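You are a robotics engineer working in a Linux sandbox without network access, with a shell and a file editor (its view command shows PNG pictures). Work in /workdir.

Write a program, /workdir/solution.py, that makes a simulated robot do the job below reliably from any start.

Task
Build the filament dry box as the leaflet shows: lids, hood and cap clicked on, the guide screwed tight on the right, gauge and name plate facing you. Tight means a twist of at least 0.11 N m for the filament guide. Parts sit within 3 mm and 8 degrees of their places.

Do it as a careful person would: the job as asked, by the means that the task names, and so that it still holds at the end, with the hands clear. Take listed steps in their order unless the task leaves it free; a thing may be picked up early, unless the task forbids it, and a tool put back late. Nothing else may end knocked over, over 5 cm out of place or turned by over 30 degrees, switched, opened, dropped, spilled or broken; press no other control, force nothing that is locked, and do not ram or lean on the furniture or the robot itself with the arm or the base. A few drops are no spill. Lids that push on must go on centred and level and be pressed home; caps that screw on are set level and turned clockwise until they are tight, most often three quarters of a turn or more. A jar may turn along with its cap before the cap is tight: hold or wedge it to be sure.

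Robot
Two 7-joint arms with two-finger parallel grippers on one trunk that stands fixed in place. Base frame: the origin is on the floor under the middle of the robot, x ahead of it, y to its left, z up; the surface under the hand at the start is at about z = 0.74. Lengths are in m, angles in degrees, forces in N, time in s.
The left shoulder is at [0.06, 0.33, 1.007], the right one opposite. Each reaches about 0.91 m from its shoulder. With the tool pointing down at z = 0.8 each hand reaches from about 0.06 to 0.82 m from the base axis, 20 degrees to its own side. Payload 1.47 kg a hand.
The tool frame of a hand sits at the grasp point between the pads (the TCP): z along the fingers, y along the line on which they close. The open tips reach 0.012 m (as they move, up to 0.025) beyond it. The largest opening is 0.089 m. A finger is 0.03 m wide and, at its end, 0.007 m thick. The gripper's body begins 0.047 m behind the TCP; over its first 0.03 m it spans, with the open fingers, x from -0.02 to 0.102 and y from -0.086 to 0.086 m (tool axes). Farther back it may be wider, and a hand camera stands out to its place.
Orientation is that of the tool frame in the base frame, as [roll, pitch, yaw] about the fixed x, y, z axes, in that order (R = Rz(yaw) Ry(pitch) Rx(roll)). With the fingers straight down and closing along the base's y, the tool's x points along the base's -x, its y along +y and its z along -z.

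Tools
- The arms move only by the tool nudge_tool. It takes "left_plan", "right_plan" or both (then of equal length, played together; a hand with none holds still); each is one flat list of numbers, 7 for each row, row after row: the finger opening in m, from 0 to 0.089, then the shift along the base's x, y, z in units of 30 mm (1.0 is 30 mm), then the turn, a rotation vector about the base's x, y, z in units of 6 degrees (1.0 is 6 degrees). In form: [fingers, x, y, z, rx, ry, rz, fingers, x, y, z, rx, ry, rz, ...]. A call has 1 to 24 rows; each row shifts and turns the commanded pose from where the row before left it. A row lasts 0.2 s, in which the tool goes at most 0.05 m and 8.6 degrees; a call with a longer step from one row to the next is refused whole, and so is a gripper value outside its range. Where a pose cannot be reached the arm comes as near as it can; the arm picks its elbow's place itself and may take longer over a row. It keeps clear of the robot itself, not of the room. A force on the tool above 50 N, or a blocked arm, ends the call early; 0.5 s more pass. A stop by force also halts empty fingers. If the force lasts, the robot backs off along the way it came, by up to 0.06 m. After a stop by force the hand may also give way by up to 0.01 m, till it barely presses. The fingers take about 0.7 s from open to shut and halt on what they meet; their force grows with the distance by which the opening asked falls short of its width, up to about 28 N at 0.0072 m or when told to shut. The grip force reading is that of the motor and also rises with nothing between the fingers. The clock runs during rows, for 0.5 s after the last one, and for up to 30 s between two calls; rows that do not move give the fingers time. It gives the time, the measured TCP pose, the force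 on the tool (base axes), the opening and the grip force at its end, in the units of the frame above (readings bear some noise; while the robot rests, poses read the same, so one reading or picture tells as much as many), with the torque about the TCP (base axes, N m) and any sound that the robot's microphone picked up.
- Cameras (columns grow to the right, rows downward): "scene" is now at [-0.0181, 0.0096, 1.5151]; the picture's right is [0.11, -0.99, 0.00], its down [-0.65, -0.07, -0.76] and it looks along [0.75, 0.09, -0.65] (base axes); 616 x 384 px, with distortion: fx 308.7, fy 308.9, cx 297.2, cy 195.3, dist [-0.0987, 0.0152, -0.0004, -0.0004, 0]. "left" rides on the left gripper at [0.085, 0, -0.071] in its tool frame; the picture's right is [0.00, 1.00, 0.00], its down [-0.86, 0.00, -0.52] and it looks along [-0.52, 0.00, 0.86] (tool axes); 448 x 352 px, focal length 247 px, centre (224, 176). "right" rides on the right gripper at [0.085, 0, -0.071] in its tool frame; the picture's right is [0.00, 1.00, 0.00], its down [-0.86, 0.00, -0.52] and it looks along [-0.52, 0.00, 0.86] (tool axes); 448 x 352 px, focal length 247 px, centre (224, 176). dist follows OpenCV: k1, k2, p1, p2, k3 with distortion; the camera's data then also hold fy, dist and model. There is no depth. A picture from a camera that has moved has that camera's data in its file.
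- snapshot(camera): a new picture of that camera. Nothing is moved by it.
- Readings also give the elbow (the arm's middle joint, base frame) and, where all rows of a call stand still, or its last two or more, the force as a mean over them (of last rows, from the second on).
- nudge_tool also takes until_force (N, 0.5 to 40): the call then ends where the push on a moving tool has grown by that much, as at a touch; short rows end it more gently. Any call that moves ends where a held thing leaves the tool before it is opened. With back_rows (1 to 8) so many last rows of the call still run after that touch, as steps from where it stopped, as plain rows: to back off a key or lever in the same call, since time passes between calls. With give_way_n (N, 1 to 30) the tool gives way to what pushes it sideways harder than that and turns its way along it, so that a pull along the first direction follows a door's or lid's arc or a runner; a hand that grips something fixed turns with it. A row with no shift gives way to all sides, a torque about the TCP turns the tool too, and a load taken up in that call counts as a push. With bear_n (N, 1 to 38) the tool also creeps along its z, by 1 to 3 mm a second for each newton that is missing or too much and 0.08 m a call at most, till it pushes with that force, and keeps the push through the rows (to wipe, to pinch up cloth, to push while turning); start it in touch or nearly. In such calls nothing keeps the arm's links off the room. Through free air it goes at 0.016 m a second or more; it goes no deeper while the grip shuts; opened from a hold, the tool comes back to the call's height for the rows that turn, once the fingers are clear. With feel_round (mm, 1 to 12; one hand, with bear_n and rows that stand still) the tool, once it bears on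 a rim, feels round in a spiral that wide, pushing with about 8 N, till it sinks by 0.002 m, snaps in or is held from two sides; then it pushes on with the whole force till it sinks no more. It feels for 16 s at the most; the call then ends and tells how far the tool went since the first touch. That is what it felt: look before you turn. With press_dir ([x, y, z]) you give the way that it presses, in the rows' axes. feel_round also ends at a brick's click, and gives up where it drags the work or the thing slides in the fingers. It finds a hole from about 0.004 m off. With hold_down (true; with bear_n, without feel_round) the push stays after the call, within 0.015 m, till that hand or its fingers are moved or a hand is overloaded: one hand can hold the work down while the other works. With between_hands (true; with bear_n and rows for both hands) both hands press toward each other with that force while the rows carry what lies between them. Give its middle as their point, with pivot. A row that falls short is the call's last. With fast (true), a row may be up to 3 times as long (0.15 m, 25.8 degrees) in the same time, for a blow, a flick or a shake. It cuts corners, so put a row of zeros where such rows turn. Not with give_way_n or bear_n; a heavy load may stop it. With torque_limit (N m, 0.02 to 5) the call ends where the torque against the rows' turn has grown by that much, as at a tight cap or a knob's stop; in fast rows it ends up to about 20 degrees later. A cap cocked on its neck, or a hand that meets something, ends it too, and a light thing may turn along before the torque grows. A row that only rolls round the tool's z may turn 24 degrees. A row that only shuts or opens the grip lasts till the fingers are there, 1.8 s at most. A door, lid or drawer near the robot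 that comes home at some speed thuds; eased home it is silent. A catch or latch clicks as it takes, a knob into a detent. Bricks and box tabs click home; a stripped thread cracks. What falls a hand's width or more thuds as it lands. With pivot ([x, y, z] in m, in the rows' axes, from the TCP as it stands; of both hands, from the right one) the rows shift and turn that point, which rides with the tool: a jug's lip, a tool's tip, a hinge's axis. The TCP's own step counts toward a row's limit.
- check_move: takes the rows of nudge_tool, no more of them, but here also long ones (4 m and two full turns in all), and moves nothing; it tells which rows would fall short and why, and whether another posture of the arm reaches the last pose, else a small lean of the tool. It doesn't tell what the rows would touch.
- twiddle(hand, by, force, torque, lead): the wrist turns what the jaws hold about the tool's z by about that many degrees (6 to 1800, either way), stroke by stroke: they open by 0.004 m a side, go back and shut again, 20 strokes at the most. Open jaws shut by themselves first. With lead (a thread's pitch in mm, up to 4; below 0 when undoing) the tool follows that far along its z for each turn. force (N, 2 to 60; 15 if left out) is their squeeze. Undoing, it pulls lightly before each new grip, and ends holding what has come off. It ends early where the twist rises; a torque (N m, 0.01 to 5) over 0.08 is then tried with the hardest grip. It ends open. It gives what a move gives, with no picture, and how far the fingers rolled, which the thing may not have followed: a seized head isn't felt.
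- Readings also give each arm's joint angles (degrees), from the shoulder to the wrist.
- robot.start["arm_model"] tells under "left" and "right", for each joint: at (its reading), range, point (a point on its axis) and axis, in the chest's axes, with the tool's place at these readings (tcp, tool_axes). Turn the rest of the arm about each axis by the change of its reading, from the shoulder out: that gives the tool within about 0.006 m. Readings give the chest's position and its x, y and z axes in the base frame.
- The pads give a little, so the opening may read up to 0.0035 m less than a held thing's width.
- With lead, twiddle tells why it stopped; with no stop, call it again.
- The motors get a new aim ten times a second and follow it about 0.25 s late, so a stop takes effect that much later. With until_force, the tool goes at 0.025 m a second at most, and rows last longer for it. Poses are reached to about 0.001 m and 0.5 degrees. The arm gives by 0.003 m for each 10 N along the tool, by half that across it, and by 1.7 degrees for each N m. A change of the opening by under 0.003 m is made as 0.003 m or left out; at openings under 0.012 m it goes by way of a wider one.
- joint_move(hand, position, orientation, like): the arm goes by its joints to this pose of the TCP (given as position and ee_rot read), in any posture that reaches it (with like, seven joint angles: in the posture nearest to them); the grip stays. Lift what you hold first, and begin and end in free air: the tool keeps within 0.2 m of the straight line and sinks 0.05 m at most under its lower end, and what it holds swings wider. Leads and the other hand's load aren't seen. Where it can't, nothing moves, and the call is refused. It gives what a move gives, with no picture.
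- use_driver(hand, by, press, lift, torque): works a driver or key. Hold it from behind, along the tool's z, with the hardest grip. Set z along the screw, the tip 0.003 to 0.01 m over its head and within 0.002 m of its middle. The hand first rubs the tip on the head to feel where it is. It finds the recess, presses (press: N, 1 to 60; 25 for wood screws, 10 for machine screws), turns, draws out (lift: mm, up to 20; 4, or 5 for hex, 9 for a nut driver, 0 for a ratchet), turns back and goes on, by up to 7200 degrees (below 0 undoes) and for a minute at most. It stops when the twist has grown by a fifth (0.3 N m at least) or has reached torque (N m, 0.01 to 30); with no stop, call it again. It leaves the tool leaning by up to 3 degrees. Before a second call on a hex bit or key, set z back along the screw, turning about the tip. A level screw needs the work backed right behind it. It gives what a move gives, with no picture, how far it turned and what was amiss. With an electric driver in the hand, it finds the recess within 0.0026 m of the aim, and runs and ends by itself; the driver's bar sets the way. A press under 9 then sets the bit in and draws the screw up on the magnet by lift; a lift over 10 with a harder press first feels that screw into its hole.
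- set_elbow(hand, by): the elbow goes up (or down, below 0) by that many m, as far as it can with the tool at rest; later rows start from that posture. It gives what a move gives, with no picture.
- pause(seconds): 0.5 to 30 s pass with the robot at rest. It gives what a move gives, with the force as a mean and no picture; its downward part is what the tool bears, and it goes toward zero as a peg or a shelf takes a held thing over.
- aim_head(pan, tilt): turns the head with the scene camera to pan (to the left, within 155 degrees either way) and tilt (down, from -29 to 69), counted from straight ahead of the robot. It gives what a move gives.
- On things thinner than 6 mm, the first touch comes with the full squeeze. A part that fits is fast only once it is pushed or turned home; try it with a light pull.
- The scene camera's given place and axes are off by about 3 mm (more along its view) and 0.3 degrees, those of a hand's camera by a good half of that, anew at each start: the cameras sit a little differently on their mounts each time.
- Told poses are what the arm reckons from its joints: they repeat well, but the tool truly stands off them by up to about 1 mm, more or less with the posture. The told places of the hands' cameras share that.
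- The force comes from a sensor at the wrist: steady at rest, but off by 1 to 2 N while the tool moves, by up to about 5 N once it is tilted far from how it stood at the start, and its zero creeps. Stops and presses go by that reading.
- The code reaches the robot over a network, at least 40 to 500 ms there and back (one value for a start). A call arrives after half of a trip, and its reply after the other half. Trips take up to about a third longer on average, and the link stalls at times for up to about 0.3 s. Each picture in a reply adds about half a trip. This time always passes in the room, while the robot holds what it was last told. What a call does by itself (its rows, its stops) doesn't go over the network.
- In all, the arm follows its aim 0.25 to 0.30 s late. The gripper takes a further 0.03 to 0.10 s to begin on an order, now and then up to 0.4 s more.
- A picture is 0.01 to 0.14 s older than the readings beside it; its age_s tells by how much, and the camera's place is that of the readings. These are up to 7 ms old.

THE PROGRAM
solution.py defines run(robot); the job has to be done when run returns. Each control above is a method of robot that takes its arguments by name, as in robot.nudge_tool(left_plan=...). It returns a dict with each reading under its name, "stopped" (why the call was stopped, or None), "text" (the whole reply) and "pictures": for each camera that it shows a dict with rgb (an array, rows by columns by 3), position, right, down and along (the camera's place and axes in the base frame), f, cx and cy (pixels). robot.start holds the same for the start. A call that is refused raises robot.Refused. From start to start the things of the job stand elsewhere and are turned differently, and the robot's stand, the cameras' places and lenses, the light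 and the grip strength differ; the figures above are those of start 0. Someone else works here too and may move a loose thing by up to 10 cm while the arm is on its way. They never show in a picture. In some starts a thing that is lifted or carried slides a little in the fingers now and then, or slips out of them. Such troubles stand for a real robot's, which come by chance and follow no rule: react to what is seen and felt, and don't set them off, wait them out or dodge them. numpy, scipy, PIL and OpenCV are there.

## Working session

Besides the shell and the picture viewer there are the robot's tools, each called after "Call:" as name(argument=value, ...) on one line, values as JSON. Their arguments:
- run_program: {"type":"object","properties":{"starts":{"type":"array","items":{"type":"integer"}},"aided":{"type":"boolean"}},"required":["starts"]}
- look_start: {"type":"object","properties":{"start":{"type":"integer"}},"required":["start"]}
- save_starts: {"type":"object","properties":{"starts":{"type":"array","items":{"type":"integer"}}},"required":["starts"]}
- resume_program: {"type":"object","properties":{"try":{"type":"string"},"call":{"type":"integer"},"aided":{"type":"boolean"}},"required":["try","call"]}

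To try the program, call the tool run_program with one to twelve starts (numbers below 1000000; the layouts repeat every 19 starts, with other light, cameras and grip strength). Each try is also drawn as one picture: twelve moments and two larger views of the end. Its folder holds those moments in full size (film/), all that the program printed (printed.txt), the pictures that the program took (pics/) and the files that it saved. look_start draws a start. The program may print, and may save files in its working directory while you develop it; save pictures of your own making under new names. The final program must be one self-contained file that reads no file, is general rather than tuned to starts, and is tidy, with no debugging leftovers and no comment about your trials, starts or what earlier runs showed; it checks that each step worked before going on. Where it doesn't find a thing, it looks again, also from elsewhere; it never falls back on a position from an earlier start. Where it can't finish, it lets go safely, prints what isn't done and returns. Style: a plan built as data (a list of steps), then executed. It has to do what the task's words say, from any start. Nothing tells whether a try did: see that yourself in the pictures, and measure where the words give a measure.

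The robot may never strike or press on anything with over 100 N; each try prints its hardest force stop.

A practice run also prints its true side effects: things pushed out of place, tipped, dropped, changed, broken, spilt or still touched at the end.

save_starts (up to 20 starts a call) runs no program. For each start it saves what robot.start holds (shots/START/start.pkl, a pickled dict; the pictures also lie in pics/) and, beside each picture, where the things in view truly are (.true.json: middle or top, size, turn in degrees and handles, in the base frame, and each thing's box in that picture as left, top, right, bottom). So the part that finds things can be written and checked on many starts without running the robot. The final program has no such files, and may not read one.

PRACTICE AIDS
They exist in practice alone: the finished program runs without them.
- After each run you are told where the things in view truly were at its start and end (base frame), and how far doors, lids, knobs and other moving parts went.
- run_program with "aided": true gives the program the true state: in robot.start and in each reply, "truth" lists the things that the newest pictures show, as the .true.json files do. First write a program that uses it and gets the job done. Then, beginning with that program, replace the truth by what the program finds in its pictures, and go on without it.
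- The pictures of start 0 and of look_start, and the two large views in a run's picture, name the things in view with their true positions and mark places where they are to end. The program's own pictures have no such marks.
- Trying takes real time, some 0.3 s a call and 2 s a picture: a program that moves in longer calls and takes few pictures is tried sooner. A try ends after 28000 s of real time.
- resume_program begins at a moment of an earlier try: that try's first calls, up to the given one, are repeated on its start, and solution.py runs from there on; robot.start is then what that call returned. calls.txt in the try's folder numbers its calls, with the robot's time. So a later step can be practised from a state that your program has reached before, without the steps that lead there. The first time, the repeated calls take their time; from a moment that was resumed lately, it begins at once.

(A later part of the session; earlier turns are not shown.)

Call:
run_program(starts=[39,40,41,43,44,47], aided=true)

```text
start 39: the program ran to its end; ended at 535 s after 249 calls; force stops 0; side effects: none; picture: runs/024_start39/film.png
truly, at the start (base frame, m): spool roller middle [0.669, -0.003, 0.763], turned -87.0 degrees; spool roller middle [0.673, -0.073, 0.763], turned -87.0 degrees; silica gel pot middle [0.609, 0.086, 0.76], turned -112.0 degrees; silica gel pot middle [0.617, 0.255, 0.76], turned -105.0 degrees; silica gel pot middle [0.773, 0.286, 0.76], turned -153.0 degrees; humidity gauge middle [0.634, -0.16, 0.756], turned 59.0 degrees; name plate middle [0.746, -0.262, 0.752], turned 160.0 degrees; sample spool middle [0.768, 0.134, 0.806], turned -110.0 degrees; gel pot lid middle [0.596, 0.031, 0.745], turned 177.0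 degrees; gel pot lid middle [0.69, 0.097, 0.745], turned -176.0 degrees; gel pot lid middle [0.62, 0.144, 0.745], turned 84.0 degrees; clear hood middle [0.857, -0.373, 0.826], turned -97.0 degrees; filament guide middle [0.666, -0.244, 0.755], turned 90.0 degrees; dust cap middle [0.647, -0.289, 0.748], turned -105.0 degrees; roller holder middle [0.671, -0.037, 0.751], turned -87.0 degrees; spool holder middle [0.768, 0.134, 0.753], turned -110.0 degrees
truly, at the end (base frame, m): spool roller middle [0.811, -0.134, 0.776], turned -92.0 degrees; spool roller middle [0.81, -0.066, 0.767], turned -90.0 degrees; silica gel pot middle [0.609, 0.086, 0.76], turned -112.0 degrees; silica gel pot middle [0.617, 0.255, 0.76], turned -105.0 degrees; silica gel pot middle [0.773, 0.286, 0.76], turned -153.0 degrees; humidity gauge middle [0.634, -0.16, 0.756], turned 59.0 degrees; name plate middle [0.746, -0.262, 0.752], turned 160.0 degrees; sample spool middle [0.768, 0.134, 0.806], turned -110.0 degrees; gel pot lid middle [0.596, 0.031, 0.745], turned 177.0 degrees; gel pot lid middle [0.69, 0.097, 0.745], turned -176.0 degrees; gel pot lid middle [0.62, 0.144, 0.745], turned 84.0 degrees; clear hood middle [0.857, -0.373, 0.826], turned -97.0 degrees; filament guide middle [0.666, -0.244, 0.755], turned 90.0 degrees; dust cap middle [0.647, -0.289, 0.748], turned -105.0 degrees
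LEFT 19

start 40: the program ran to its end; ended at 951 s after 523 calls; force stops 0; side effects: none; picture: runs/024_start40/film.png
truly, at the start (base frame, m): spool roller middle [0.568, 0.117, 0.763], turned -111.0 degrees; spool roller middle [0.542, 0.052, 0.763], turned -111.0 degrees; silica gel pot middle [0.659, -0.101, 0.76], turned 151.0 degrees; silica gel pot middle [0.623, 0.506, 0.76], turned 158.0 degrees; silica gel pot middle [0.714, 0.365, 0.76], turned -105.0 degrees; humidity gauge middle [0.59, -0.031, 0.756], turned 99.0 degrees; name plate middle [0.477, -0.073, 0.752], turned 125.0 degrees; sample spool middle [0.843, 0.171, 0.806], turned -55.0 degrees; gel pot lid middle [0.684, 0.23, 0.745], turned 137.0 degrees; gel pot lid middle [0.617, 0.289, 0.745], turned -41.0 degrees; gel pot lid middle [0.539, 0.265, 0.745], turned 110.0 degrees; clear hood middle [0.677, -0.268, 0.789], turned -64.0 degrees; filament guide middle [0.514, -0.26, 0.755], turned 11.0 degrees; dust cap middle [0.516, -0.33, 0.748], turned 35.0 degrees; roller holder middle [0.555, 0.085, 0.751], turned -111.0 degrees; dry box foot middle [0.7, 0.05, 0.756], turned -90.0 degrees
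truly, at the end (base frame, m): spool roller middle [0.708, 0.084, 0.767], turned -90.0 degrees; spool roller middle [0.708, 0.016, 0.767], turned -90.0 degrees; silica gel pot middle [0.732, -0.033, 0.77], turned -173.0 degrees; silica gel pot middle [0.669, 0.127, 0.773], turned 89.0 degrees; silica gel pot middle [0.724, 0.126, 0.77], turned -96.0 degrees; humidity gauge middle [0.683, -0.025, 0.766], turned -90.0 degrees; name plate middle [0.643, 0.05, 0.762], turned -90.0 degrees; sample spool middle [0.809, 0.027, 0.772], turned -71.0 degrees; gel pot lid middle [0.706, 0.124, 0.776], turned 106.0 degrees; gel pot lid middle [0.736, -0.051, 0.776], turned -65.0 degrees; gel pot lid middle [0.649, 0.127, 0.773], turned 90.0 degrees; clear hood middle [0.677, -0.268, 0.789], turned -64.0 degrees; filament guide middle [0.514, -0.26, 0.755], turned 11.0 degrees; dust cap middle [0.516, -0.33, 0.748], turned 35.0 degrees
LEFT 7

start 41: the program ran to its end; ended at 527 s after 260 calls; force stops 0; side effects: none; picture: runs/024_start41/film.png
truly, at the start (base frame, m): spool roller middle [0.619, 0.083, 0.763], turned -96.0 degrees; spool roller middle [0.612, 0.013, 0.763], turned -96.0 degrees; silica gel pot middle [0.693, 0.389, 0.76], turned 37.0 degrees; silica gel pot middle [0.571, 0.263, 0.76], turned 90.0 degrees; silica gel pot middle [0.914, 0.306, 0.76], turned -177.0 degrees; humidity gauge middle [0.726, -0.101, 0.756], turned -1.0 degrees; name plate middle [0.549, -0.077, 0.752], turned -45.0 degrees; sample spool middle [0.741, 0.252, 0.806], turned -111.0 degrees; gel pot lid middle [0.6, 0.196, 0.745], turned 40.0 degrees; gel pot lid middle [0.655, 0.287, 0.745], turned 107.0 degrees; gel pot lid middle [0.601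, 0.353, 0.745], turned -141.0 degrees; clear hood middle [0.762, -0.288, 0.789], turned -21.0 degrees; filament guide middle [0.603, -0.152, 0.755], turned -41.0 degrees; dust cap middle [0.559, -0.221, 0.748], turned 19.0 degrees; spool holder middle [0.741, 0.252, 0.753], turned -111.0 degrees; roller holder middle [0.615, 0.049, 0.751], turned -96.0 degrees
truly, at the end (base frame, m): spool roller middle [0.761, 0.084, 0.767], turned -90.0 degrees; spool roller middle [0.761, 0.016, 0.767], turned -90.0 degrees; silica gel pot middle [0.693, 0.389, 0.76], turned 37.0 degrees; silica gel pot middle [0.571, 0.263, 0.76], turned 90.0 degrees; silica gel pot middle [0.914, 0.306, 0.76], turned -177.0 degrees; humidity gauge middle [0.726, -0.101, 0.756], turned -1.0 degrees; name plate middle [0.549, -0.077, 0.752], turned -45.0 degrees; sample spool middle [0.741, 0.252, 0.806], turned -111.0 degrees; gel pot lid middle [0.6, 0.196, 0.745], turned 40.0 degrees; gel pot lid middle [0.655, 0.287, 0.745], turned 107.0 degrees; gel pot lid middle [0.601, 0.353, 0.745], turned -141.0 degrees; clear hood middle [0.762, -0.288, 0.789], turned -21.0 degrees; filament guide middle [0.603, -0.152, 0.755], turned -41.0 degrees; dust cap middle [0.559, -0.221, 0.748], turned 19.0 degrees
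LEFT 19

start 43: the program ran to its end; ended at 746 s after 382 calls; force stops 0; side effects: none; picture: runs/024_start43/film.png
truly, at the start (base frame, m): spool roller middle [0.521, 0.168, 0.763], turned -108.0 degrees; spool roller middle [0.499, 0.101, 0.763], turned -108.0 degrees; silica gel pot middle [0.444, -0.058, 0.76], turned 143.0 degrees; silica gel pot middle [0.527, 0.412, 0.76], turned -72.0 degrees; silica gel pot middle [0.429, 0.324, 0.76], turned -158.0 degrees; humidity gauge middle [0.519, -0.044, 0.756], turned -174.0 degrees; name plate middle [0.581, -0.044, 0.752], turned 29.0 degrees; sample spool middle [0.798, 0.209, 0.806], turned -123.0 degrees; gel pot lid middle [0.58, 0.287, 0.745], turned -78.0 degrees; gel pot lid middle [0.493, 0.312, 0.745], turned 70.0 degrees; gel pot lid middle [0.495, 0.491, 0.745], turned -166.0 degrees; clear hood middle [0.638, -0.167, 0.789], turned -175.0 degrees; filament guide middle [0.47, -0.227, 0.755], turned -47.0 degrees; dust cap middle [0.707, -0.303, 0.748], turned -19.0 degrees; roller holder middle [0.51, 0.135, 0.751], turned -108.0 degrees; dry box foot middle [0.65, 0.1, 0.756], turned -90.0 degrees
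truly, at the end (base frame, m): spool roller middle [0.66, 0.134, 0.767], turned -90.0 degrees; spool roller middle [0.659, 0.065, 0.767], turned -90.0 degrees; silica gel pot middle [0.682, 0.023, 0.77], turned 159.0 degrees; silica gel pot middle [0.682, 0.177, 0.77], turned -117.0 degrees; silica gel pot middle [0.638, 0.178, 0.77], turned -172.0 degrees; humidity gauge middle [0.519, -0.044, 0.756], turned -174.0 degrees; name plate middle [0.581, -0.044, 0.752], turned 29.0 degrees; sample spool middle [0.798, 0.209, 0.806], turned -123.0 degrees; gel pot lid middle [0.682, 0.177, 0.79], turned -93.0 degrees; gel pot lid middle [0.682, 0.023, 0.791], turned 40.0 degrees; gel pot lid middle [0.495, 0.491, 0.745], turned -166.0 degrees; clear hood middle [0.638, -0.167, 0.789], turned -175.0 degrees; filament guide middle [0.47, -0.227, 0.755], turned -47.0 degrees; dust cap middle [0.707, -0.303, 0.748], turned -19.0 degrees
LEFT 13

start 44: the program ran to its end; ended at 1229 s after 634 calls; force stops 0; side effects: none; picture: runs/024_start44/film.png
truly, at the start (base frame, m): spool roller middle [0.489, 0.006, 0.763], turned -96.0 degrees; spool roller middle [0.481, -0.063, 0.763], turned -96.0 degrees; silica gel pot middle [0.552, 0.265, 0.76], turned -161.0 degrees; silica gel pot middle [0.831, 0.059, 0.76], turned 22.0 degrees; silica gel pot middle [0.574, 0.11, 0.76], turned -20.0 degrees; humidity gauge middle [0.464, -0.172, 0.756], turned -168.0 degrees; name plate middle [0.51, -0.135, 0.752], turned 171.0 degrees; sample spool middle [0.662, 0.2, 0.806], turned -87.0 degrees; gel pot lid middle [0.517, 0.091, 0.745], turned 104.0 degrees; gel pot lid middle [0.579, 0.198, 0.745], turned -173.0 degrees; gel pot lid middle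 [0.486, 0.296, 0.745], turned -152.0 degrees; clear hood middle [0.729, -0.308, 0.789], turned 159.0 degrees; filament guide middle [0.537, -0.191, 0.755], turned 107.0 degrees; dust cap middle [0.535, -0.274, 0.748], turned 13.0 degrees; roller holder middle [0.485, -0.028, 0.751], turned -96.0 degrees; spool holder middle [0.662, 0.2, 0.753], turned -87.0 degrees
truly, at the end (base frame, m): spool roller middle [0.656, -0.089, 0.767], turned -92.0 degrees; silica gel pot middle [0.637, 0.024, 0.77], turned 151.0 degrees; silica gel pot middle [0.676, -0.132, 0.77], turned 2.0 degrees; humidity gauge middle [0.628, -0.128, 0.766], turned -92.0 degrees; name plate middle [0.59, -0.052, 0.762], turned -92.0 degrees; sample spool middle [0.657, -0.054, 0.827], turned -92.0 degrees; gel pot lid middle [0.682, 0.022, 0.79], turned 88.0 degrees; gel pot lid middle [0.676, -0.132, 0.79], turned 140.0 degrees; gel pot lid middle [0.637, 0.024, 0.79], turned 176.0 degrees; clear hood middle [0.657, -0.054, 0.836], turned -92.0 degrees; filament guide middle [0.654, -0.126, 0.917], turned 121.0 degrees; dust cap middle [0.654, -0.126, 0.932], turned 26.0 degrees; dry box foot middle [0.647, -0.054, 0.756], turned -92.0 degrees; roller holder middle [0.485, -0.028, 0.751], turned -96.0 degrees; dry box leaflet middle [0.983, -0.017, 0.873], turned -93.0 degrees; spool holder middle [0.662, 0.2, 0.753], turned -87.0 degrees
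LEFT 0

start 47: the program ran to its end; ended at 551 s after 220 calls; force stops 0; side effects: none; picture: runs/024_start47/film.png
truly, at the start (base frame, m): spool roller middle [0.486, 0.006, 0.763], turned -87.0 degrees; spool roller middle [0.49, -0.064, 0.763], turned -87.0 degrees; silica gel pot middle [0.6, -0.127, 0.76], turned 174.0 degrees; silica gel pot middle [0.537, 0.157, 0.76], turned -5.0 degrees; humidity gauge middle [0.497, -0.126, 0.756], turned 38.0 degrees; name plate middle [0.558, -0.196, 0.752], turned -10.0 degrees; sample spool middle [0.657, 0.248, 0.806], turned -89.0 degrees; gel pot lid middle [0.471, 0.175, 0.745], turned -141.0 degrees; gel pot lid middle [0.547, 0.308, 0.745], turned 88.0 degrees; gel pot lid middle [0.598, 0.469, 0.745], turned -71.0 degrees; clear hood middle [0.73, -0.185, 0.789], turned 92.0 degrees; filament guide middle [0.559, -0.277, 0.755], turned -101.0 degrees; dust cap middle [0.66, -0.346, 0.748], turned -36.0 degrees; roller holder middle [0.488, -0.029, 0.751], turned -87.0 degrees; dry box foot middle [0.65, 0.05, 0.756], turned -90.0 degrees; spool holder middle [0.657, 0.248, 0.753], turned -89.0 degrees
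truly, at the end (base frame, m): spool roller middle [0.486, 0.006, 0.763], turned -87.0 degrees; spool roller middle [0.49, -0.064, 0.763], turned -87.0 degrees; silica gel pot middle [0.6, -0.127, 0.76], turned 174.0 degrees; silica gel pot middle [0.72, 0.279, 0.76], turned 96.0 degrees; silica gel pot middle [0.537, 0.157, 0.76], turned -5.0 degrees; humidity gauge middle [0.497, -0.126, 0.756], turned 38.0 degrees; name plate middle [0.558, -0.196, 0.752], turned -10.0 degrees; sample spool middle [0.657, 0.248, 0.806], turned -89.0 degrees; gel pot lid middle [0.471, 0.175, 0.745], turned -141.0 degrees; gel pot lid middle [0.547, 0.308, 0.745], turned 88.0 degrees; gel pot lid middle [0.598, 0.469, 0.745], turned -71.0 degrees; clear hood middle [0.73, -0.185, 0.789], turned 92.0 degrees; filament guide middle [0.559, -0.277, 0.755], turned -101.0 degrees; dust cap middle [0.66, -0.346, 0.748], turned -36.0 degrees
LEFT 20
```

```bash
cd /workdir; python3 dev/summ.py 024
```

```text
024_start39 L1 calls 249 t 535 snaps 0 faces [] tw 
     #56 [place roller] stopped in row 16 (right hand): the held thing left the tool; the commanded pose is now th
     #56 [place roller] the right arm was stopped in row 16 (right hand): the held thing left the tool
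     ERR #85 found roller m0.37 [ 815. -132. 762.5] tilt 0 err [ 4. 2. -13.5] tilt 74 yaw -0.4
     #86 [place roller] no way to bring the roller to its place
     ERR #113 found roller m0.33 [ 815.6 -134.5 762.5] tilt 0 err [ 4.6 -0.5 -13.5] tilt 74 yaw 0.8
     #114 [place roller] no way to bring the roller to its place
     ERR #141 found roller m0.32 [ 817.6 -133.9 762.5] tilt 0 err [ 6.6 0.1 -13.5] tilt 74 yaw 1.0
     #142 [place roller] no way to bring the roller to its place
     ERR #167 found roller m0.38 [ 814.7 -132. 762.5] tilt 0 err [ 3.7 2. -13.5] tilt 74 yaw -1.2
     #168 [place roller] no way to bring the roller to its place
     ERR #194 found roller m0.34 [ 815.9 -134.4 762.5] tilt 0 err [ 4.9 -0.4 -13.5] tilt 74 yaw 4.5
     #195 [place roller] no way to bring the roller to its place
     ERR #222 found roller m0.33 [ 817.7 -133.6 762.5] tilt 0 err [ 6.7 0.4 -13.5] tilt 74 yaw 2.5
     #223 [place roller] no way to bring the roller to its place
024_start40 L2 calls 523 t 951 snaps 3 faces ['0.11', '0.14'] tw 
     #77 [place pot] stopped in row 15 (left hand): the held thing left the tool; the commanded pose is now the
     #77 [place pot] the left arm was stopped in row 15 (left hand): the held thing left the tool
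     #152 [place pot] the pot is not where it was
     ERR #194 held pot moved [-0.4 0.1 4.1] [-0. 8.5 -0. ] s0.49/0.89 L0.41 err [ 3.6 -0.4 4.6] tilt 1
     SLID #194 held pot moved [-0.4 0.1 4.1] [-0. 8.5 -0. ] s0.49/0.89 L0.41 err [ 3.6 -0.4 4.6] tilt 1
     SLID #196 held pot moved [ 0.2 0.9 -3.2] [-0.2 -8.5 -0.2] s0.76/0.84 L0.52 err [-0.3 0.6 1. ] tilt 9
     #373 [place spool] the spool slipped out
     ERR #404 found spool m0.33 [714.5 35.5 806. ] tilt 0 err [-14.5 -0.5 4. ] tilt 177 yaw -5.5
     ERR #408 locate spool moved [10.4 1.3 -5.7] [ 0. 0. -6.9] s0.31/0.90 L0.46 err [-4.1 0.8 -1.7] tilt 177 yaw -12.4
     ERR #411 locate spool moved [ 1.2 4.1 -0.1] [0. 0. 1.2] s0.16/0.79 L0.24 err [-82.9 13.9 28.1] tilt 170 yaw -21.2
     #411 [place spool] the spool is not where it was
     ERR #440 found spool m0.39 [811. 27.2 762. ] tilt 90 err [ 2. 0.2 -10. ] tilt 170 yaw -19.0
     ERR #440 found roller rack m0.43 [828.5 148.4 751.5] tilt 0 err [273.5 62.4 0.5] tilt 0 yaw 53.2
     #441 [place spool] no way to bring the spool to its place
024_start41 L3 calls 260 t 527 snaps 0 faces [] tw 
     ERR #67 locate roller moved [1.4 0.1 4. ] [ 0. 0. -0.4] s0.74/0.99 L0.68 err [1.2 0.4 3.7] tilt 90 yaw -0.6
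     #67 [place roller] the roller does not sit right
     #97 [place roller] no way to bring the roller to its place
     #125 [place roller] no way to bring the roller to its place
     #153 [place roller] no way to bring the roller to its place
     #179 [place roller] no way to bring the roller to its place
     #206 [place roller] no way to bring the roller to its place
     #234 [place roller] no way to bring the roller to its place
     #260 [place roller] no way to bring the roller to its place
     LEFT [('place', 'roller'), ('place', 'pot'), ('place', 'pot'
024_start43 L5 calls 382 t 746 snaps 1 faces [] tw 
     SLID #58 held roller moved [ 0.7 -0.8 3.1] [ 0.1 1.4 -0.7] s0.64/0.60 L0.56 err [ 1.5 -1.5 -0.3] tilt 90 yaw -0.1
     #188 [place lid] the lid does not sit right
     ERR #217 found lid m0.25 [696.4 6. 745.4] tilt 0 err [ 14.4 -17. -45.6] tilt 0
     #218 [place lid] no way to bring the lid to its place
     ERR #245 found lid m0.28 [698.4 19.2 745.4] tilt 0 err [ 16.4 -3.8 -45.6] tilt 0
     #246 [place lid] no way to bring the lid to its place
     ERR #273 found lid m0.21 [701.6 11.8 745.4] tilt 0 err [ 19.6 -11.2 -45.6] tilt 0
     #274 [place lid] no way to bring the lid to its place
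     ERR #299 found lid m0.21 [698.7 51.8 745.4] tilt 0 err [ 16.7 28.8 -45.6] tilt 0
     #300 [place lid] no way to bring the lid to its place
     ERR #327 found lid m0.27 [701.2 15.4 745.4] tilt 0 err [ 19.2 -7.6 -45.6] tilt 0
     #328 [place lid] no way to bring the lid to its place
     ERR #355 found lid m0.22 [698.3 16.2 745.4] tilt 0 err [ 16.3 -6.8 -45.6] tilt 0
     ERR #355 found gauge m0.44 [519.2 -43. 756. ] tilt 0 err [0.2 1. 0. ] tilt 0 yaw 171.0
024_start44 L6 calls 634 t 1229 snaps 5 faces ['0.10', '0.16'] tw 0 10 13 17 15 36
     SLID #319 held hood moved [-0.2 3.1 0.6] [-0.1 -0. -0.1] s0.66/0.21 L0.38 err [ 0.3 2.4 -2.2] tilt 0 yaw -0.2
024_start47 L9 calls 220 t 551 snaps 0 faces [] tw 
     ERR #29 found roller m0.53 [486.1 7.2 754. ] tilt 0 err [ 0.1 1.2 -9. ] tilt 90 yaw 0.5
     ERR #29 found roller m0.53 [488.9 -64.1 754. ] tilt 0 err [-1.1 -0.1 -9. ] tilt 90 yaw 0.7
     #30 [place roller] no way to bring the roller to its place
     ERR #55 found roller m0.50 [485.2 7.2 754. ] tilt 0 err [-0.8 1.2 -9. ] tilt 90 yaw -0.1
     #56 [place roller] no way to bring the roller to its place
     ERR #83 found roller m0.52 [484.2 7.5 754. ] tilt 0 err [-1.8 1.5 -9. ] tilt 90 yaw 1.2
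     ERR #83 found roller m0.52 [488.4 -64.6 754. ] tilt 0 err [-1.6 -0.6 -9. ] tilt 90 yaw 0.3
     #84 [place roller] no way to bring the roller to its place
     ERR #111 found roller m0.54 [485.4 7.4 754. ] tilt 0 err [-0.6 1.4 -9. ] tilt 90 yaw -1.5
     ERR #111 found roller m0.50 [488.5 -64.1 754. ] tilt 0 err [-1.5 -0.1 -9. ] tilt 90 yaw 0.1
     #112 [place roller] no way to bring the roller to its place
     ERR #137 found roller m0.50 [485.4 7.2 754. ] tilt 0 err [-0.6 1.2 -9. ] tilt 90 yaw -1.3
     #138 [place roller] no way to bring the roller to its place
     ERR #165 found roller m0.53 [488.4 -64.9 754. ] tilt 0 err [-1.6 -0.9 -9. ] tilt 90 yaw -0.9
```

```bash
cd /workdir; ls; wc -l src/* dev/*; ls runs | tail -20
```

```text
__pycache__
dev
pics
runs
shots
solution.py
src
start0
    82 src/a_geom.py
    78 src/b_kin.py
   147 src/c_shape.py
    45 src/d_models.py
   146 src/d_parts.py
   172 src/e_view.py
   203 src/e_work.py
   226 src/f_plan.py
   156 src/g_arm.py
   429 src/j_job.py
    23 src/k_main.py
    77 dev/aid.py
    33 dev/base0.py
    38 dev/base1.py
     4 dev/build.sh
    28 dev/cam.py
    34 dev/colstats.py
    12 dev/fitcap.py
    29 dev/fitfoot.py
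    18 dev/fithood.py
    46 dev/fitparts.py
    12 dev/fitspool.py
    56 dev/lib.py
     6 dev/m_end.py
     4 dev/m_hood.py
    22 dev/m_screw.py
    11 dev/main1.py
     9 dev/main2.py
    17 dev/main3.py
    22 dev/main4.py
     1 dev/none.py
    15 dev/ov.py
     3 dev/res.sh
    18 dev/sheet.py
     3 dev/show.sh
    30 dev/summ.py
    22 dev/testfind.py
    21 dev/testhood.py
    27 dev/testplan.py
    12 dev/world.py
  2337 total
011_start0
012_start0
013_start0
014_start0
015_start0
015_start1
016_start0
017_start0
018_start0
019_start0
020_start0
021_start0
022_start0
023_start0
024_start39
024_start40
024_start41
024_start43
024_start44
024_start47
```

```bash
cd /workdir; cat src/j_job.py
```

```text
# ---------------------------------------------------------------- getting about and looking

INVENTORY = ((FOOT, 1), (SPOOL, 1), (HOOD, 1), (ROLLER, 2), (RACK, 1), (POT, 3), (LID, 3), (GUIDE, 1), (CAP, 1),
             (PLATE, 1), (GAUGE, 1))
LOOKOUTS = ((0.58, 0.52), (0.76, 0.42), (0.76, 0.15), (0.50, 0.31), (0.53, 0.08))


class Bench:
    """What stands on the table, and the hands that go about over it and look at it."""

    def __init__(self, robot):
        self.robot, self.planner = robot, Planner(robot.start)
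        state = dict(robot.start)
        self.arms = {hand: Arm(robot, hand, state, self.planner.arms[hand].shoulder) for hand in HANDS}
        self.things, self.fixtures, self.ground, self.surveys = [], [], None, 0

    def note(self, *what):
        pass

    @property
    def foot(self):
        return self.things[0]

    def bodies(self, but=None):
        return self.fixtures + [thing.body for thing in self.things if thing is not but]

    def overhead(self, hand, tool, q, gap):
        """A pose above `tool`, clear of all that stands on the table, and the posture there."""
        top = max([apply(thing.T, thing.kind.shape.corners)[:, 2].max() for thing in self.things] + [TABLE + 0.13])
        rise = max(0.0, top + 0.11 - tool[2, 3])
        inward = unit((self.planner.arms[hand].shoulder - tool[:3, 3]) * [1, 1, 0])
        ways = itertools.product(np.arange(0, 0.3, 0.03), (0, 0.5, 1))
        for pull, righting in sorted(ways, key=lambda way: way[0] + 0.1 * way[1]):
            high = frame(inward * pull + Z * rise) @ about(tool[:3, 3], swing(tool[:3, 2], -Z), righting) @ tool
            path = [between(tool, high, share) for share in np.linspace(0.125, 1, 8)]
            found = self.planner.track(hand, q, path, self.bodies())
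            if found is not None and not any(hand_hits(T, gap, self.bodies()) for T in path):
                return high, found
        raise Trouble(f"no free way up for the {hand} hand")

    def rise(self, arm):
        high, _ = self.overhead(arm.hand, arm.pose, arm.q, arm.gap)
        if distance(high, arm.pose) > 0.005:
            arm.follow([high], 0.04, rest=0)

    def park(self, arm):
        pose = shift(0.38, 0.5 * self.planner.arms[arm.hand].side, 1.07) @ tool_axes(0, 10)
        if distance(arm.pose, pose) > 0.02:
            self.rise(arm)
            arm.jump(pose, self.planner.postures(arm.hand, pose[None])[0][0])

    def travel(self, hand, tool, q, opening):
        """Takes an empty hand to a pose, with the other one out of the way."""
        arm = self.arms[hand]
        for other in self.arms.values():
            if other is not arm:
                self.park(other)
        q = self.planner.arms[hand].solve(tool[None], q[None])[0][0]
        path = [between(arm.pose, tool, share) for share in np.linspace(0.1, 1, 10)]
        found = self.planner.track(hand, arm.q, path, self.bodies()) if distance(arm.pose, tool) < 0.3 else None
        if (found is None or np.abs(found - q).max() > 30
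                or any(hand_hits(T, gap, self.bodies(), 0.015) for T in path for gap in (arm.gap, opening))):
            high, q = self.overhead(hand, tool, q, opening)
            self.rise(arm)
            try:
                arm.jump(high, q)
            except Trouble:
                self.park(arm)
                arm.jump(high, q)
        arm.opening = opening
        arm.follow([tool], 0.035, rest=3)
        return arm

    def study(self, point, sights=(-Z,), hands=HANDS, spans=(0.2, 0.25)):
        """Takes a hand to where its camera looks at a point along about one of the lines of sight."""
        turns = [tool_axes(*angles) for angles in itertools.product(range(-150, 151, 15), range(-24, 91, 12))]
        tools, misses = [], []
        for R, span, pitch in itertools.product(turns, spans, (10, 0, 22)):
            aim = R @ MOUNT @ turn(X, pitch) @ shift(z=span)
            miss = min(angle_between(aim[:3, 2], sight) for sight in sights)
            if miss < 25:
                tools.append(frame(point - aim[:3, 3]) @ R)
                misses.append(miss / 15 + 5 * span + abs(pitch - 10) / 40)
        options = [(cost + miss + distance(self.arms[hand].pose, tool), hand, tool, q) for hand in hands
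                   for tool, miss, q, cost in zip(tools, misses, *self.planner.postures(hand, np.array(tools)))]
        for cost, hand, tool, q in sorted(options, key=lambda option: option[0]):
            eye = (tool @ MOUNT)[:3, 3]
            near = [point + 0.03 * unit(eye - point)]
            if np.isfinite(cost) and not (
                    hand_hits(tool, OPEN, self.bodies(), 0.015) or self.planner.arm_hits(hand, q, self.bodies())
                    or any(shape.hides(T, eye, near, 0.005)[0] for shape, T in self.bodies())):
                return self.travel(hand, tool, q, OPEN)
        raise Trouble("no hand can get a look there")

    def survey(self):
        """Looks over the whole table, each time from somewhat different places, and finds all that is not built in."""
        aside, sights = (0.0, 0.04, -0.03)[self.surveys % 3], []
        self.surveys += 1
        for hand, arm in self.arms.items():
            tools = np.array([shift(x + abs(aside) - 0.036, (y + aside) * self.planner.arms[hand].side, 1.04)
                              @ tool_axes(0, 31) for x, y in LOOKOUTS])
            views = [self.travel(hand, tool, q, OPEN).look()
                     for tool, q, cost in zip(tools, *self.planner.postures(hand, tools)) if np.isfinite(cost)]
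            views = arm.calibrate(views) if arm.table is None else views
            sights += [Patches(view, arm.table) for view in views]
        self.park(arm)
        scene = View(self.robot.snapshot(camera="scene")["pictures"]["scene"])
        self.take_stock(sights + [Patches(scene, table_colour([scene]))])

    def take_stock(self, sights):
        self.ground, self.fixtures = Ground(sights), []
        self.things = [thing for thing in self.things if thing.seat is not None]
        for thing, sight in itertools.product(self.things, sights):
            sight.claim(*thing.body)
        for kind, count in INVENTORY:
            if self.things:
                self.ground.shut_out_furniture(sights)
            count -= sum(thing.kind is kind for thing in self.things)
            for merit, T in recognise(sights, kind, count, self.ground, self.bodies()) if count else ():
                self.things.append(Thing(kind, T))
                self.note("found", self.things[-1], merit)
            if not self.things:
                raise Trouble("the foot is nowhere to be seen")
        self.foot.seat = (0, 0, 0)
        self.fixtures = [(SPOOL_HOLDER, thing.T) for thing in self.things
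                         if thing.kind is SPOOL and thing.seat is None and thing.T[2, 2] > 0.9]
        self.ground.add_clutter(sights, self.bodies())
        self.fixtures.append((self.ground, frame()))

    def locate(self, thing, arm, view, reach=0.012, rise=0.0):
        """Fits a thing to a close view; it may lie `reach` aside and `rise` higher or lower."""
        wide = [slide(X, reach), slide(Y, reach)] + [swivel(Z, 700 * reach)] * (not thing.kind.stands_round(thing.T))
        wide, narrow = (wide + [slide(Z, rise)], []) if rise else (wide, [slide(Z, 0.001)])
        fit = Fitter([view], thing.kind.shape, thing.T, wide, narrow, self.bodies(thing)).best()
        self.note("locate", thing, view, *fit, self.resembles(thing, arm, view, fit.T))
        large = thing.kind in (FOOT, HOOD)
        if fit.share < 0.1 or fit.score < (0.42 if large else 0.2) or not (large or self.resembles(thing, arm, view, fit.T) > 0.2):
            raise Trouble(f"the {thing.kind.name} is not where it was")
        thing.T = fit.T

    def resembles(self, thing, arm, view, T):
        sight = Patches(view, arm.table)
        for other in self.things:
            if other is not thing:
                sight.claim(*other.body)
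        return likeness([sight], thing.kind.shape, T)

    def locate_box(self, arm, view):
        """Fits the foot, or what is built high enough to hide it, and moves the whole box along."""
        base = max((thing for thing in self.things if thing.seat is not None and thing.kind in (FOOT, HOOD)),
                   key=lambda thing: thing.seat[2])
        before = base.T
        self.locate(base, arm, view, 0.005)
        for thing in self.things:
            if thing.seat is not None and thing is not base:
                thing.T = base.T @ inverse(before) @ thing.T

    def locate_held(self, thing, arm, view, grip):
        """Fits a held thing, which can only have slid or turned between the pads."""
        tool = arm.pose
        x, y, z = tool[:3, :3].T
        fit = Fitter([view], thing.kind.shape, tool @ grip, [slide(x, 0.005), slide(z, 0.005), swivel(y, 8)],
                     [slide(y, 0.0006), swivel(x, 1), swivel(z, 1)]).best()
        self.note("held", thing, view, *fit, self.resembles(thing, arm, view, fit.T), tool @ grip)
        thing.T = fit.T
        return inverse(tool) @ fit.T

    def read_face(self, thing):
        """Looks at a broad face of the gauge or the plate, and so tells its front from its back."""
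        normal = thing.T[:3, 0]
        arm = self.study(thing.centre, [unit(side * normal - 0.8 * Z) for side in (-1, 1)], spans=(0.17, 0.22))
        view = arm.look()
        self.locate(thing, arm, view, 0.008)
        side = np.sign((view.eye - thing.centre) @ normal)
        high = thing.kind.shape.high
        face = np.array([[(side * high[0], side * y, z) for y in np.linspace(-1, 1, 48) * (high[1] - 0.002)]
                         for z in np.linspace(high[2] - 0.002, 0.002, 32)])
        shades = view.colours(view.project(apply(thing.T, face.reshape(-1, 3))).reshape(32, 48, 2))
        self.note("face", thing, shades, side, np.mean(shades.mean(axis=2) < 0.8 * ndimage.grey_closing(shades.mean(axis=2), (1, 11))))
        shades = shades.mean(axis=2)
        marked = np.mean(shades < 0.8 * ndimage.grey_closing(shades, (1, 11))) > 0.025
        if marked != (side < 0):
            thing.T = thing.T @ turn(Z, 180)
        thing.faced = True


# ---------------------------------------------------------------- handling

class Job(Bench):
    """The actions of the plan."""

    def seated(self, step):
        return next((thing for thing in self.things if thing.seat == step.seat and thing.kind is step.kind), None)

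    def seat_of(self, step):
        """Where a part comes to rest in its seat, before it is made fast."""
        return self.foot.T @ mm(*step.seat) @ mm(z=step.kind.proud)

    def fits(self, thing, T):
        points = apply(T, thing.kind.points[::5])
        return self.ground.is_open(points).all() and not crowded(points, 0.015, self.bodies(thing))

    def plan(self, thing, goal):
        kind, bodies = thing.kind, self.bodies(thing)
        transfer = self.planner.route(kind, thing.T, goal, bodies)
        if transfer:
            return transfer
        yaws = (0,) if kind.axis is Z else range(0, 360, 30)
        spots = [shift(x, y, TABLE - kind.shape.low[2]) @ turn(Z, yaw) for x in np.arange(0.45, 0.81, 0.05)
                 for y in np.arange(-0.55, 0.56, 0.05) for yaw in yaws if np.hypot(*thing.centre[:2] - (x, y)) < 0.35]
        spots = [T for T in spots if self.fits(thing, T)]
        transfer = self.planner.route(kind, thing.T, goal, bodies, spots)
        if not transfer and kind.hauls:
            transfer = self.planner.haul(kind, thing.T, goal, bodies, spots, lambda T: self.fits(thing, T))
        if not transfer:
            raise Trouble(f"no way to bring the {kind.name} to its place")
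        return transfer

    def approach(self, thing, goal):
        """Brings a hand over a thing for the next leg of its way to the goal."""
        seen_by = None
        for _ in range(5):
            transfer = self.plan(thing, goal)
            hold, _, way = transfer.pick
            arm, hover = self.arms[hold.hand], frame(way * HOVER) @ hold.tool
            self.note("plan", thing, transfer)
            if seen_by is arm and distance(arm.pose, hover) < 0.03 and np.linalg.norm(twist_between(arm.pose, hover)) < 20:
                return arm, transfer
            if thing.kind is HOOD and transfer.goal is goal and seen_by is not arm:
                self.locate_box(arm, self.study(self.foot.centre + 0.12 * Z, hands=[hold.hand], spans=(0.17, 0.2)).look())
            seen_by = self.travel(hold.hand, hover, hold.q, OPEN)
            self.locate(thing, arm, arm.look(), rise=0.008 * (thing.kind.axis is X))
        raise Trouble(f"the {thing.kind.name} does not stay in one place")

    def grip(self, thing, arm, access):
        """Comes down on a thing, looks once more and shuts the fingers. Gives its frame in the tool's."""
        hold, arm.opening, way = access
        grip = inverse(hold.tool) @ thing.T
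        arm.follow([frame(way * HOVER) @ hold.tool], 0.015, rest=3)
        if arm.follow([frame(way * 0.004) @ hold.tool], 0.005, until_force=5):
            raise Trouble(f"the hand met something on its way to the {thing.kind.name}")
        before = thing.centre
        self.locate(thing, arm, arm.look(), 0.004)
        arm.settle(frame((thing.centre - before) * [1, 1, 0]) @ hold.tool)
        arm.fingers(hold.grasp.width - 0.012)
        if not arm.holds(hold.grasp.width):
            raise Trouble(f"the grip on the {thing.kind.name} failed")
        return grip

    def put(self, thing, arm, transfer, grip, step):
        """Carries a gripped thing to the end of the transfer, which is the step's seat if one is given."""
        kind, grasp = thing.kind, transfer.pick.hold.grasp
        path = self.planner.carry(arm.hand, arm.q, arm.pose, transfer.place.hold.tool, kind, grip,
                                  grasp.width, self.bodies(thing))
        if path is None:
            raise Trouble(f"no free way for the {kind.name}")
        arm.follow(path, 0.025, rest=3)
        for _ in range(6):
            if not arm.holds(grasp.width):
                raise Trouble(f"the {kind.name} slipped out")
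            view = arm.look()
            grip = self.locate_held(thing, arm, view, grip)
            if step and kind is not HOOD:
                self.locate_box(arm, view)
            goal = nearest_alike(kind, self.seat_of(step) if step else transfer.goal, thing.T)
            above = shift(z=thing.T[2, 3] - goal[2, 3]) @ goal
            arm.settle(above @ inverse(grip))
            if distance(above, thing.T) < 0.004 and np.linalg.norm(twist_between(above, thing.T)) < 3:
                left = arm.lower((arm.pose @ grip)[2, 3] - goal[2, 3])
                thing.T = arm.pose @ grip
                self.note("down", thing, arm, goal @ inverse(grip))
                if left < 0.003:
                    return
                arm.follow([shift(z=0.012) @ arm.pose], 0.006)
        raise Trouble(f"the {kind.name} does not go into its place")

    def deliver(self, thing, arm, transfer, grip, step):
        """Puts a thing down as planned or, failing that, back where it was."""
        back = Transfer(transfer.place, transfer.pick, thing.T)
        try:
            self.put(thing, arm, transfer, grip, step)
        except Trouble:
            if arm.holds(transfer.pick.hold.grasp.width):
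                self.put(thing, arm, back, grip, None)
                self.let_go(arm, back.place)
            raise

    def let_go(self, arm, access):
        arm.fingers(access.opening)
        arm.follow([frame(access.way * HOVER) @ arm.pose], 0.015)

    def place(self, step):
        """Brings the nearest loose part of the kind to its seat, by way of other places if need be."""
        loose = [thing for thing in self.things if thing.kind is step.kind and thing.seat is None]
        if not loose:
            raise Trouble(f"no {step.kind.name} is to be seen")
        thing = min(loose, key=lambda thing: distance(thing.T, self.seat_of(step)))
        if thing.kind in (GAUGE, PLATE) and not thing.faced:
            self.read_face(thing)
        for _ in range(5):
            goal = self.seat_of(step)
            arm, transfer = self.approach(thing, goal)
            grip = self.grip(thing, arm, transfer.pick)
            if any(transfer.pick.hold.grasp is haul for haul in thing.kind.hauls):
                arm.follow([between(thing.T, transfer.goal, share) @ inverse(grip) for share in np.linspace(0.1, 1, 10)], 0.012)
                thing.T = frame(Z * (thing.T - arm.pose @ grip)[2, 3]) @ arm.pose @ grip
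            else:
                self.deliver(thing, arm, transfer, grip, step if transfer.goal is goal else None)
            self.let_go(arm, transfer.place)
            if transfer.goal is goal:
                return self.confirm(thing, arm, step)
        raise Trouble(f"the {thing.kind.name} does not get to its place")

    def confirm(self, thing, arm, step):
        """Makes sure that a part sits in its seat."""
        view = arm.look()
        if thing.kind is not HOOD:
            self.locate_box(arm, view)
        thing.T = nearest_alike(thing.kind, self.seat_of(step), thing.T)
        self.locate(thing, arm, view, 0.004, 0.005)
        self.note("result", thing, (inverse(self.foot.T) @ thing.T)[:3, 3] * 1000)
        if distance(thing.T, self.seat_of(step)) > 0.004:
            raise Trouble(f"the {thing.kind.name} does not sit right")
        thing.seat = step.seat

    def reach(self, thing, grasps, price=lambda hold: 0.0):
        """Brings a hand over a thing that is to stay where it is, and looks at it from there."""
        holds = sum(self.planner.holds(Kind(thing.kind.name, thing.kind.shape), [thing.T @ S for S in ROUND], grasps), [])
        holds.sort(key=lambda hold: hold.cost + np.abs(hold.q - self.arms[hold.hand].q).max() / 100)
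        found = (self.planner.access(hold, thing.body, self.bodies(thing), PLACE_MARGINS) for hold in holds)
        found = list(itertools.islice(filter(None, found), 12))
        if not found:
            raise Trouble(f"no hand gets at the {thing.kind.name}")
        hold, opening, way = min(found, key=lambda access: price(access.hold))
        arm = self.travel(hold.hand, frame(way * HOVER) @ hold.tool, hold.q, 0.06)
        before = thing.centre
        self.locate(thing, arm, arm.look(), 0.004)
        return arm, Access(hold._replace(tool=frame(thing.centre - before) @ hold.tool), opening, way)

    def made_fast(self, thing):
        thing.T, thing.fast = mm(z=-thing.kind.proud) @ thing.T, True

    def click(self, step):
        """Presses a part home with the shut finger tips."""
        thing = self.seated(step)
        arm, (hold, _, way) = self.reach(thing, presses(thing.kind.shape.high[2] * 1000))
        arm.fingers(0.0)
        arm.follow([frame(way * HOVER) @ hold.tool, frame(way * 0.004) @ hold.tool], 0.012)
        arm.settle(hold.tool)
        snaps = arm.snaps
        arm.press(0.016, 45)
        self.note("pressed", thing, (arm.pose[:3, 3] - hold.tool[:3, 3]) * 1000, arm.snaps - snaps)
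        arm.follow([frame(way * HOVER) @ arm.pose], 0.02)
        if arm.snaps == snaps:
            raise Trouble(f"the {thing.kind.name} did not click")
        self.made_fast(thing)

    def sweep(self, thing, hold):
        """The angles, from counter-clockwise to clockwise, to which an open hand can swing round a thing."""
        angles, bodies = [0], self.bodies(thing)
        for sense in (1, -1):
            q = hold.q
            for angle in sense * np.arange(8, 49, 8):
                tool = about(thing.centre, Z, angle) @ hold.tool
                q = self.planner.track(hold.hand, q, [tool], bodies, AT_EASE)
                if q is None or hand_hits(tool, hold.grasp.width + 0.02, bodies):
                    break
                angles.append(angle)
        return max(angles), min(angles)

    def screw(self, step):
        """Turns a part clockwise, stroke by stroke, until it is tight."""
        thing = self.seated(step)
        arm, access = self.reach(thing, thing.kind.grasps, lambda hold: hold.cost - np.ptp(self.sweep(thing, hold)) / 30)
        hold, width = access.hold, access.hold.grasp.width
        first, last = self.sweep(thing, hold)
        offset = frame(-thing.centre) @ hold.tool
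        arm.opening = width + 0.02
        arm.follow([frame(access.way * HOVER) @ hold.tool, hold.tool], 0.008)
        for _ in range(1800 // max(first - last, 30)):
            arm.swing(thing.centre, first - twist_between(offset, arm.pose)[2])
            self.locate(thing, arm, arm.look(), 0.003)
            arm.settle(frame(thing.centre) @ turn(Z, first) @ offset)
            tight = arm.tighten(thing.centre, first - last, width)
            arm.fingers(width + 0.02)
            if tight:
                arm.follow([shift(z=0.04) @ arm.pose], 0.015)
                self.locate_box(arm, arm.look())
                return self.made_fast(thing)
        raise Trouble(f"the {thing.kind.name} does not get tight")

    def back_off(self):
        """Frees the hands after trouble."""
        for arm in self.arms.values():
            if arm.pose[2, 3] < 1.03:
                arm.fingers(min(OPEN, arm.gap + 0.012))
                arm.follow([frame(-arm.pose[:3, 2] * HOVER) @ arm.pose], 0.01)

    def is_done(self, step):
        thing = self.seated(step)
        return thing is not None and (step.action == "place" or thing.fast)

    def carry_out(self, plan):
        """Works through the plan; after trouble it looks over the table afresh. Gives the steps left undone."""
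        for _ in range(PATIENCE):
            try:
                self.survey()
                while todo := [step for step in plan if not self.is_done(step)]:
                    self.note("step", todo[0], self)
                    getattr(self, todo[0].action)(todo[0])
                    self.planner.whim = 0.0
                break
            except Trouble as trouble:
                print(f"{trouble}; looking again")
                self.planner.whim += 0.15
                self.back_off()
        return [step for step in plan if not self.is_done(step)]


def nearest_alike(kind, goal, T):
    """Of all poses in which a part lies as in `goal`, the one nearest to T."""
    if kind.axis is None:
        return goal
    now, wanted = T[:3, :3] @ kind.axis, goal[:3, :3] @ kind.axis
    if kind.axis is X and now @ wanted < 0:
        wanted = -wanted
    return frame(goal[:3, 3], (turn(swing(now, wanted), 1) @ T)[:3, :3])
```

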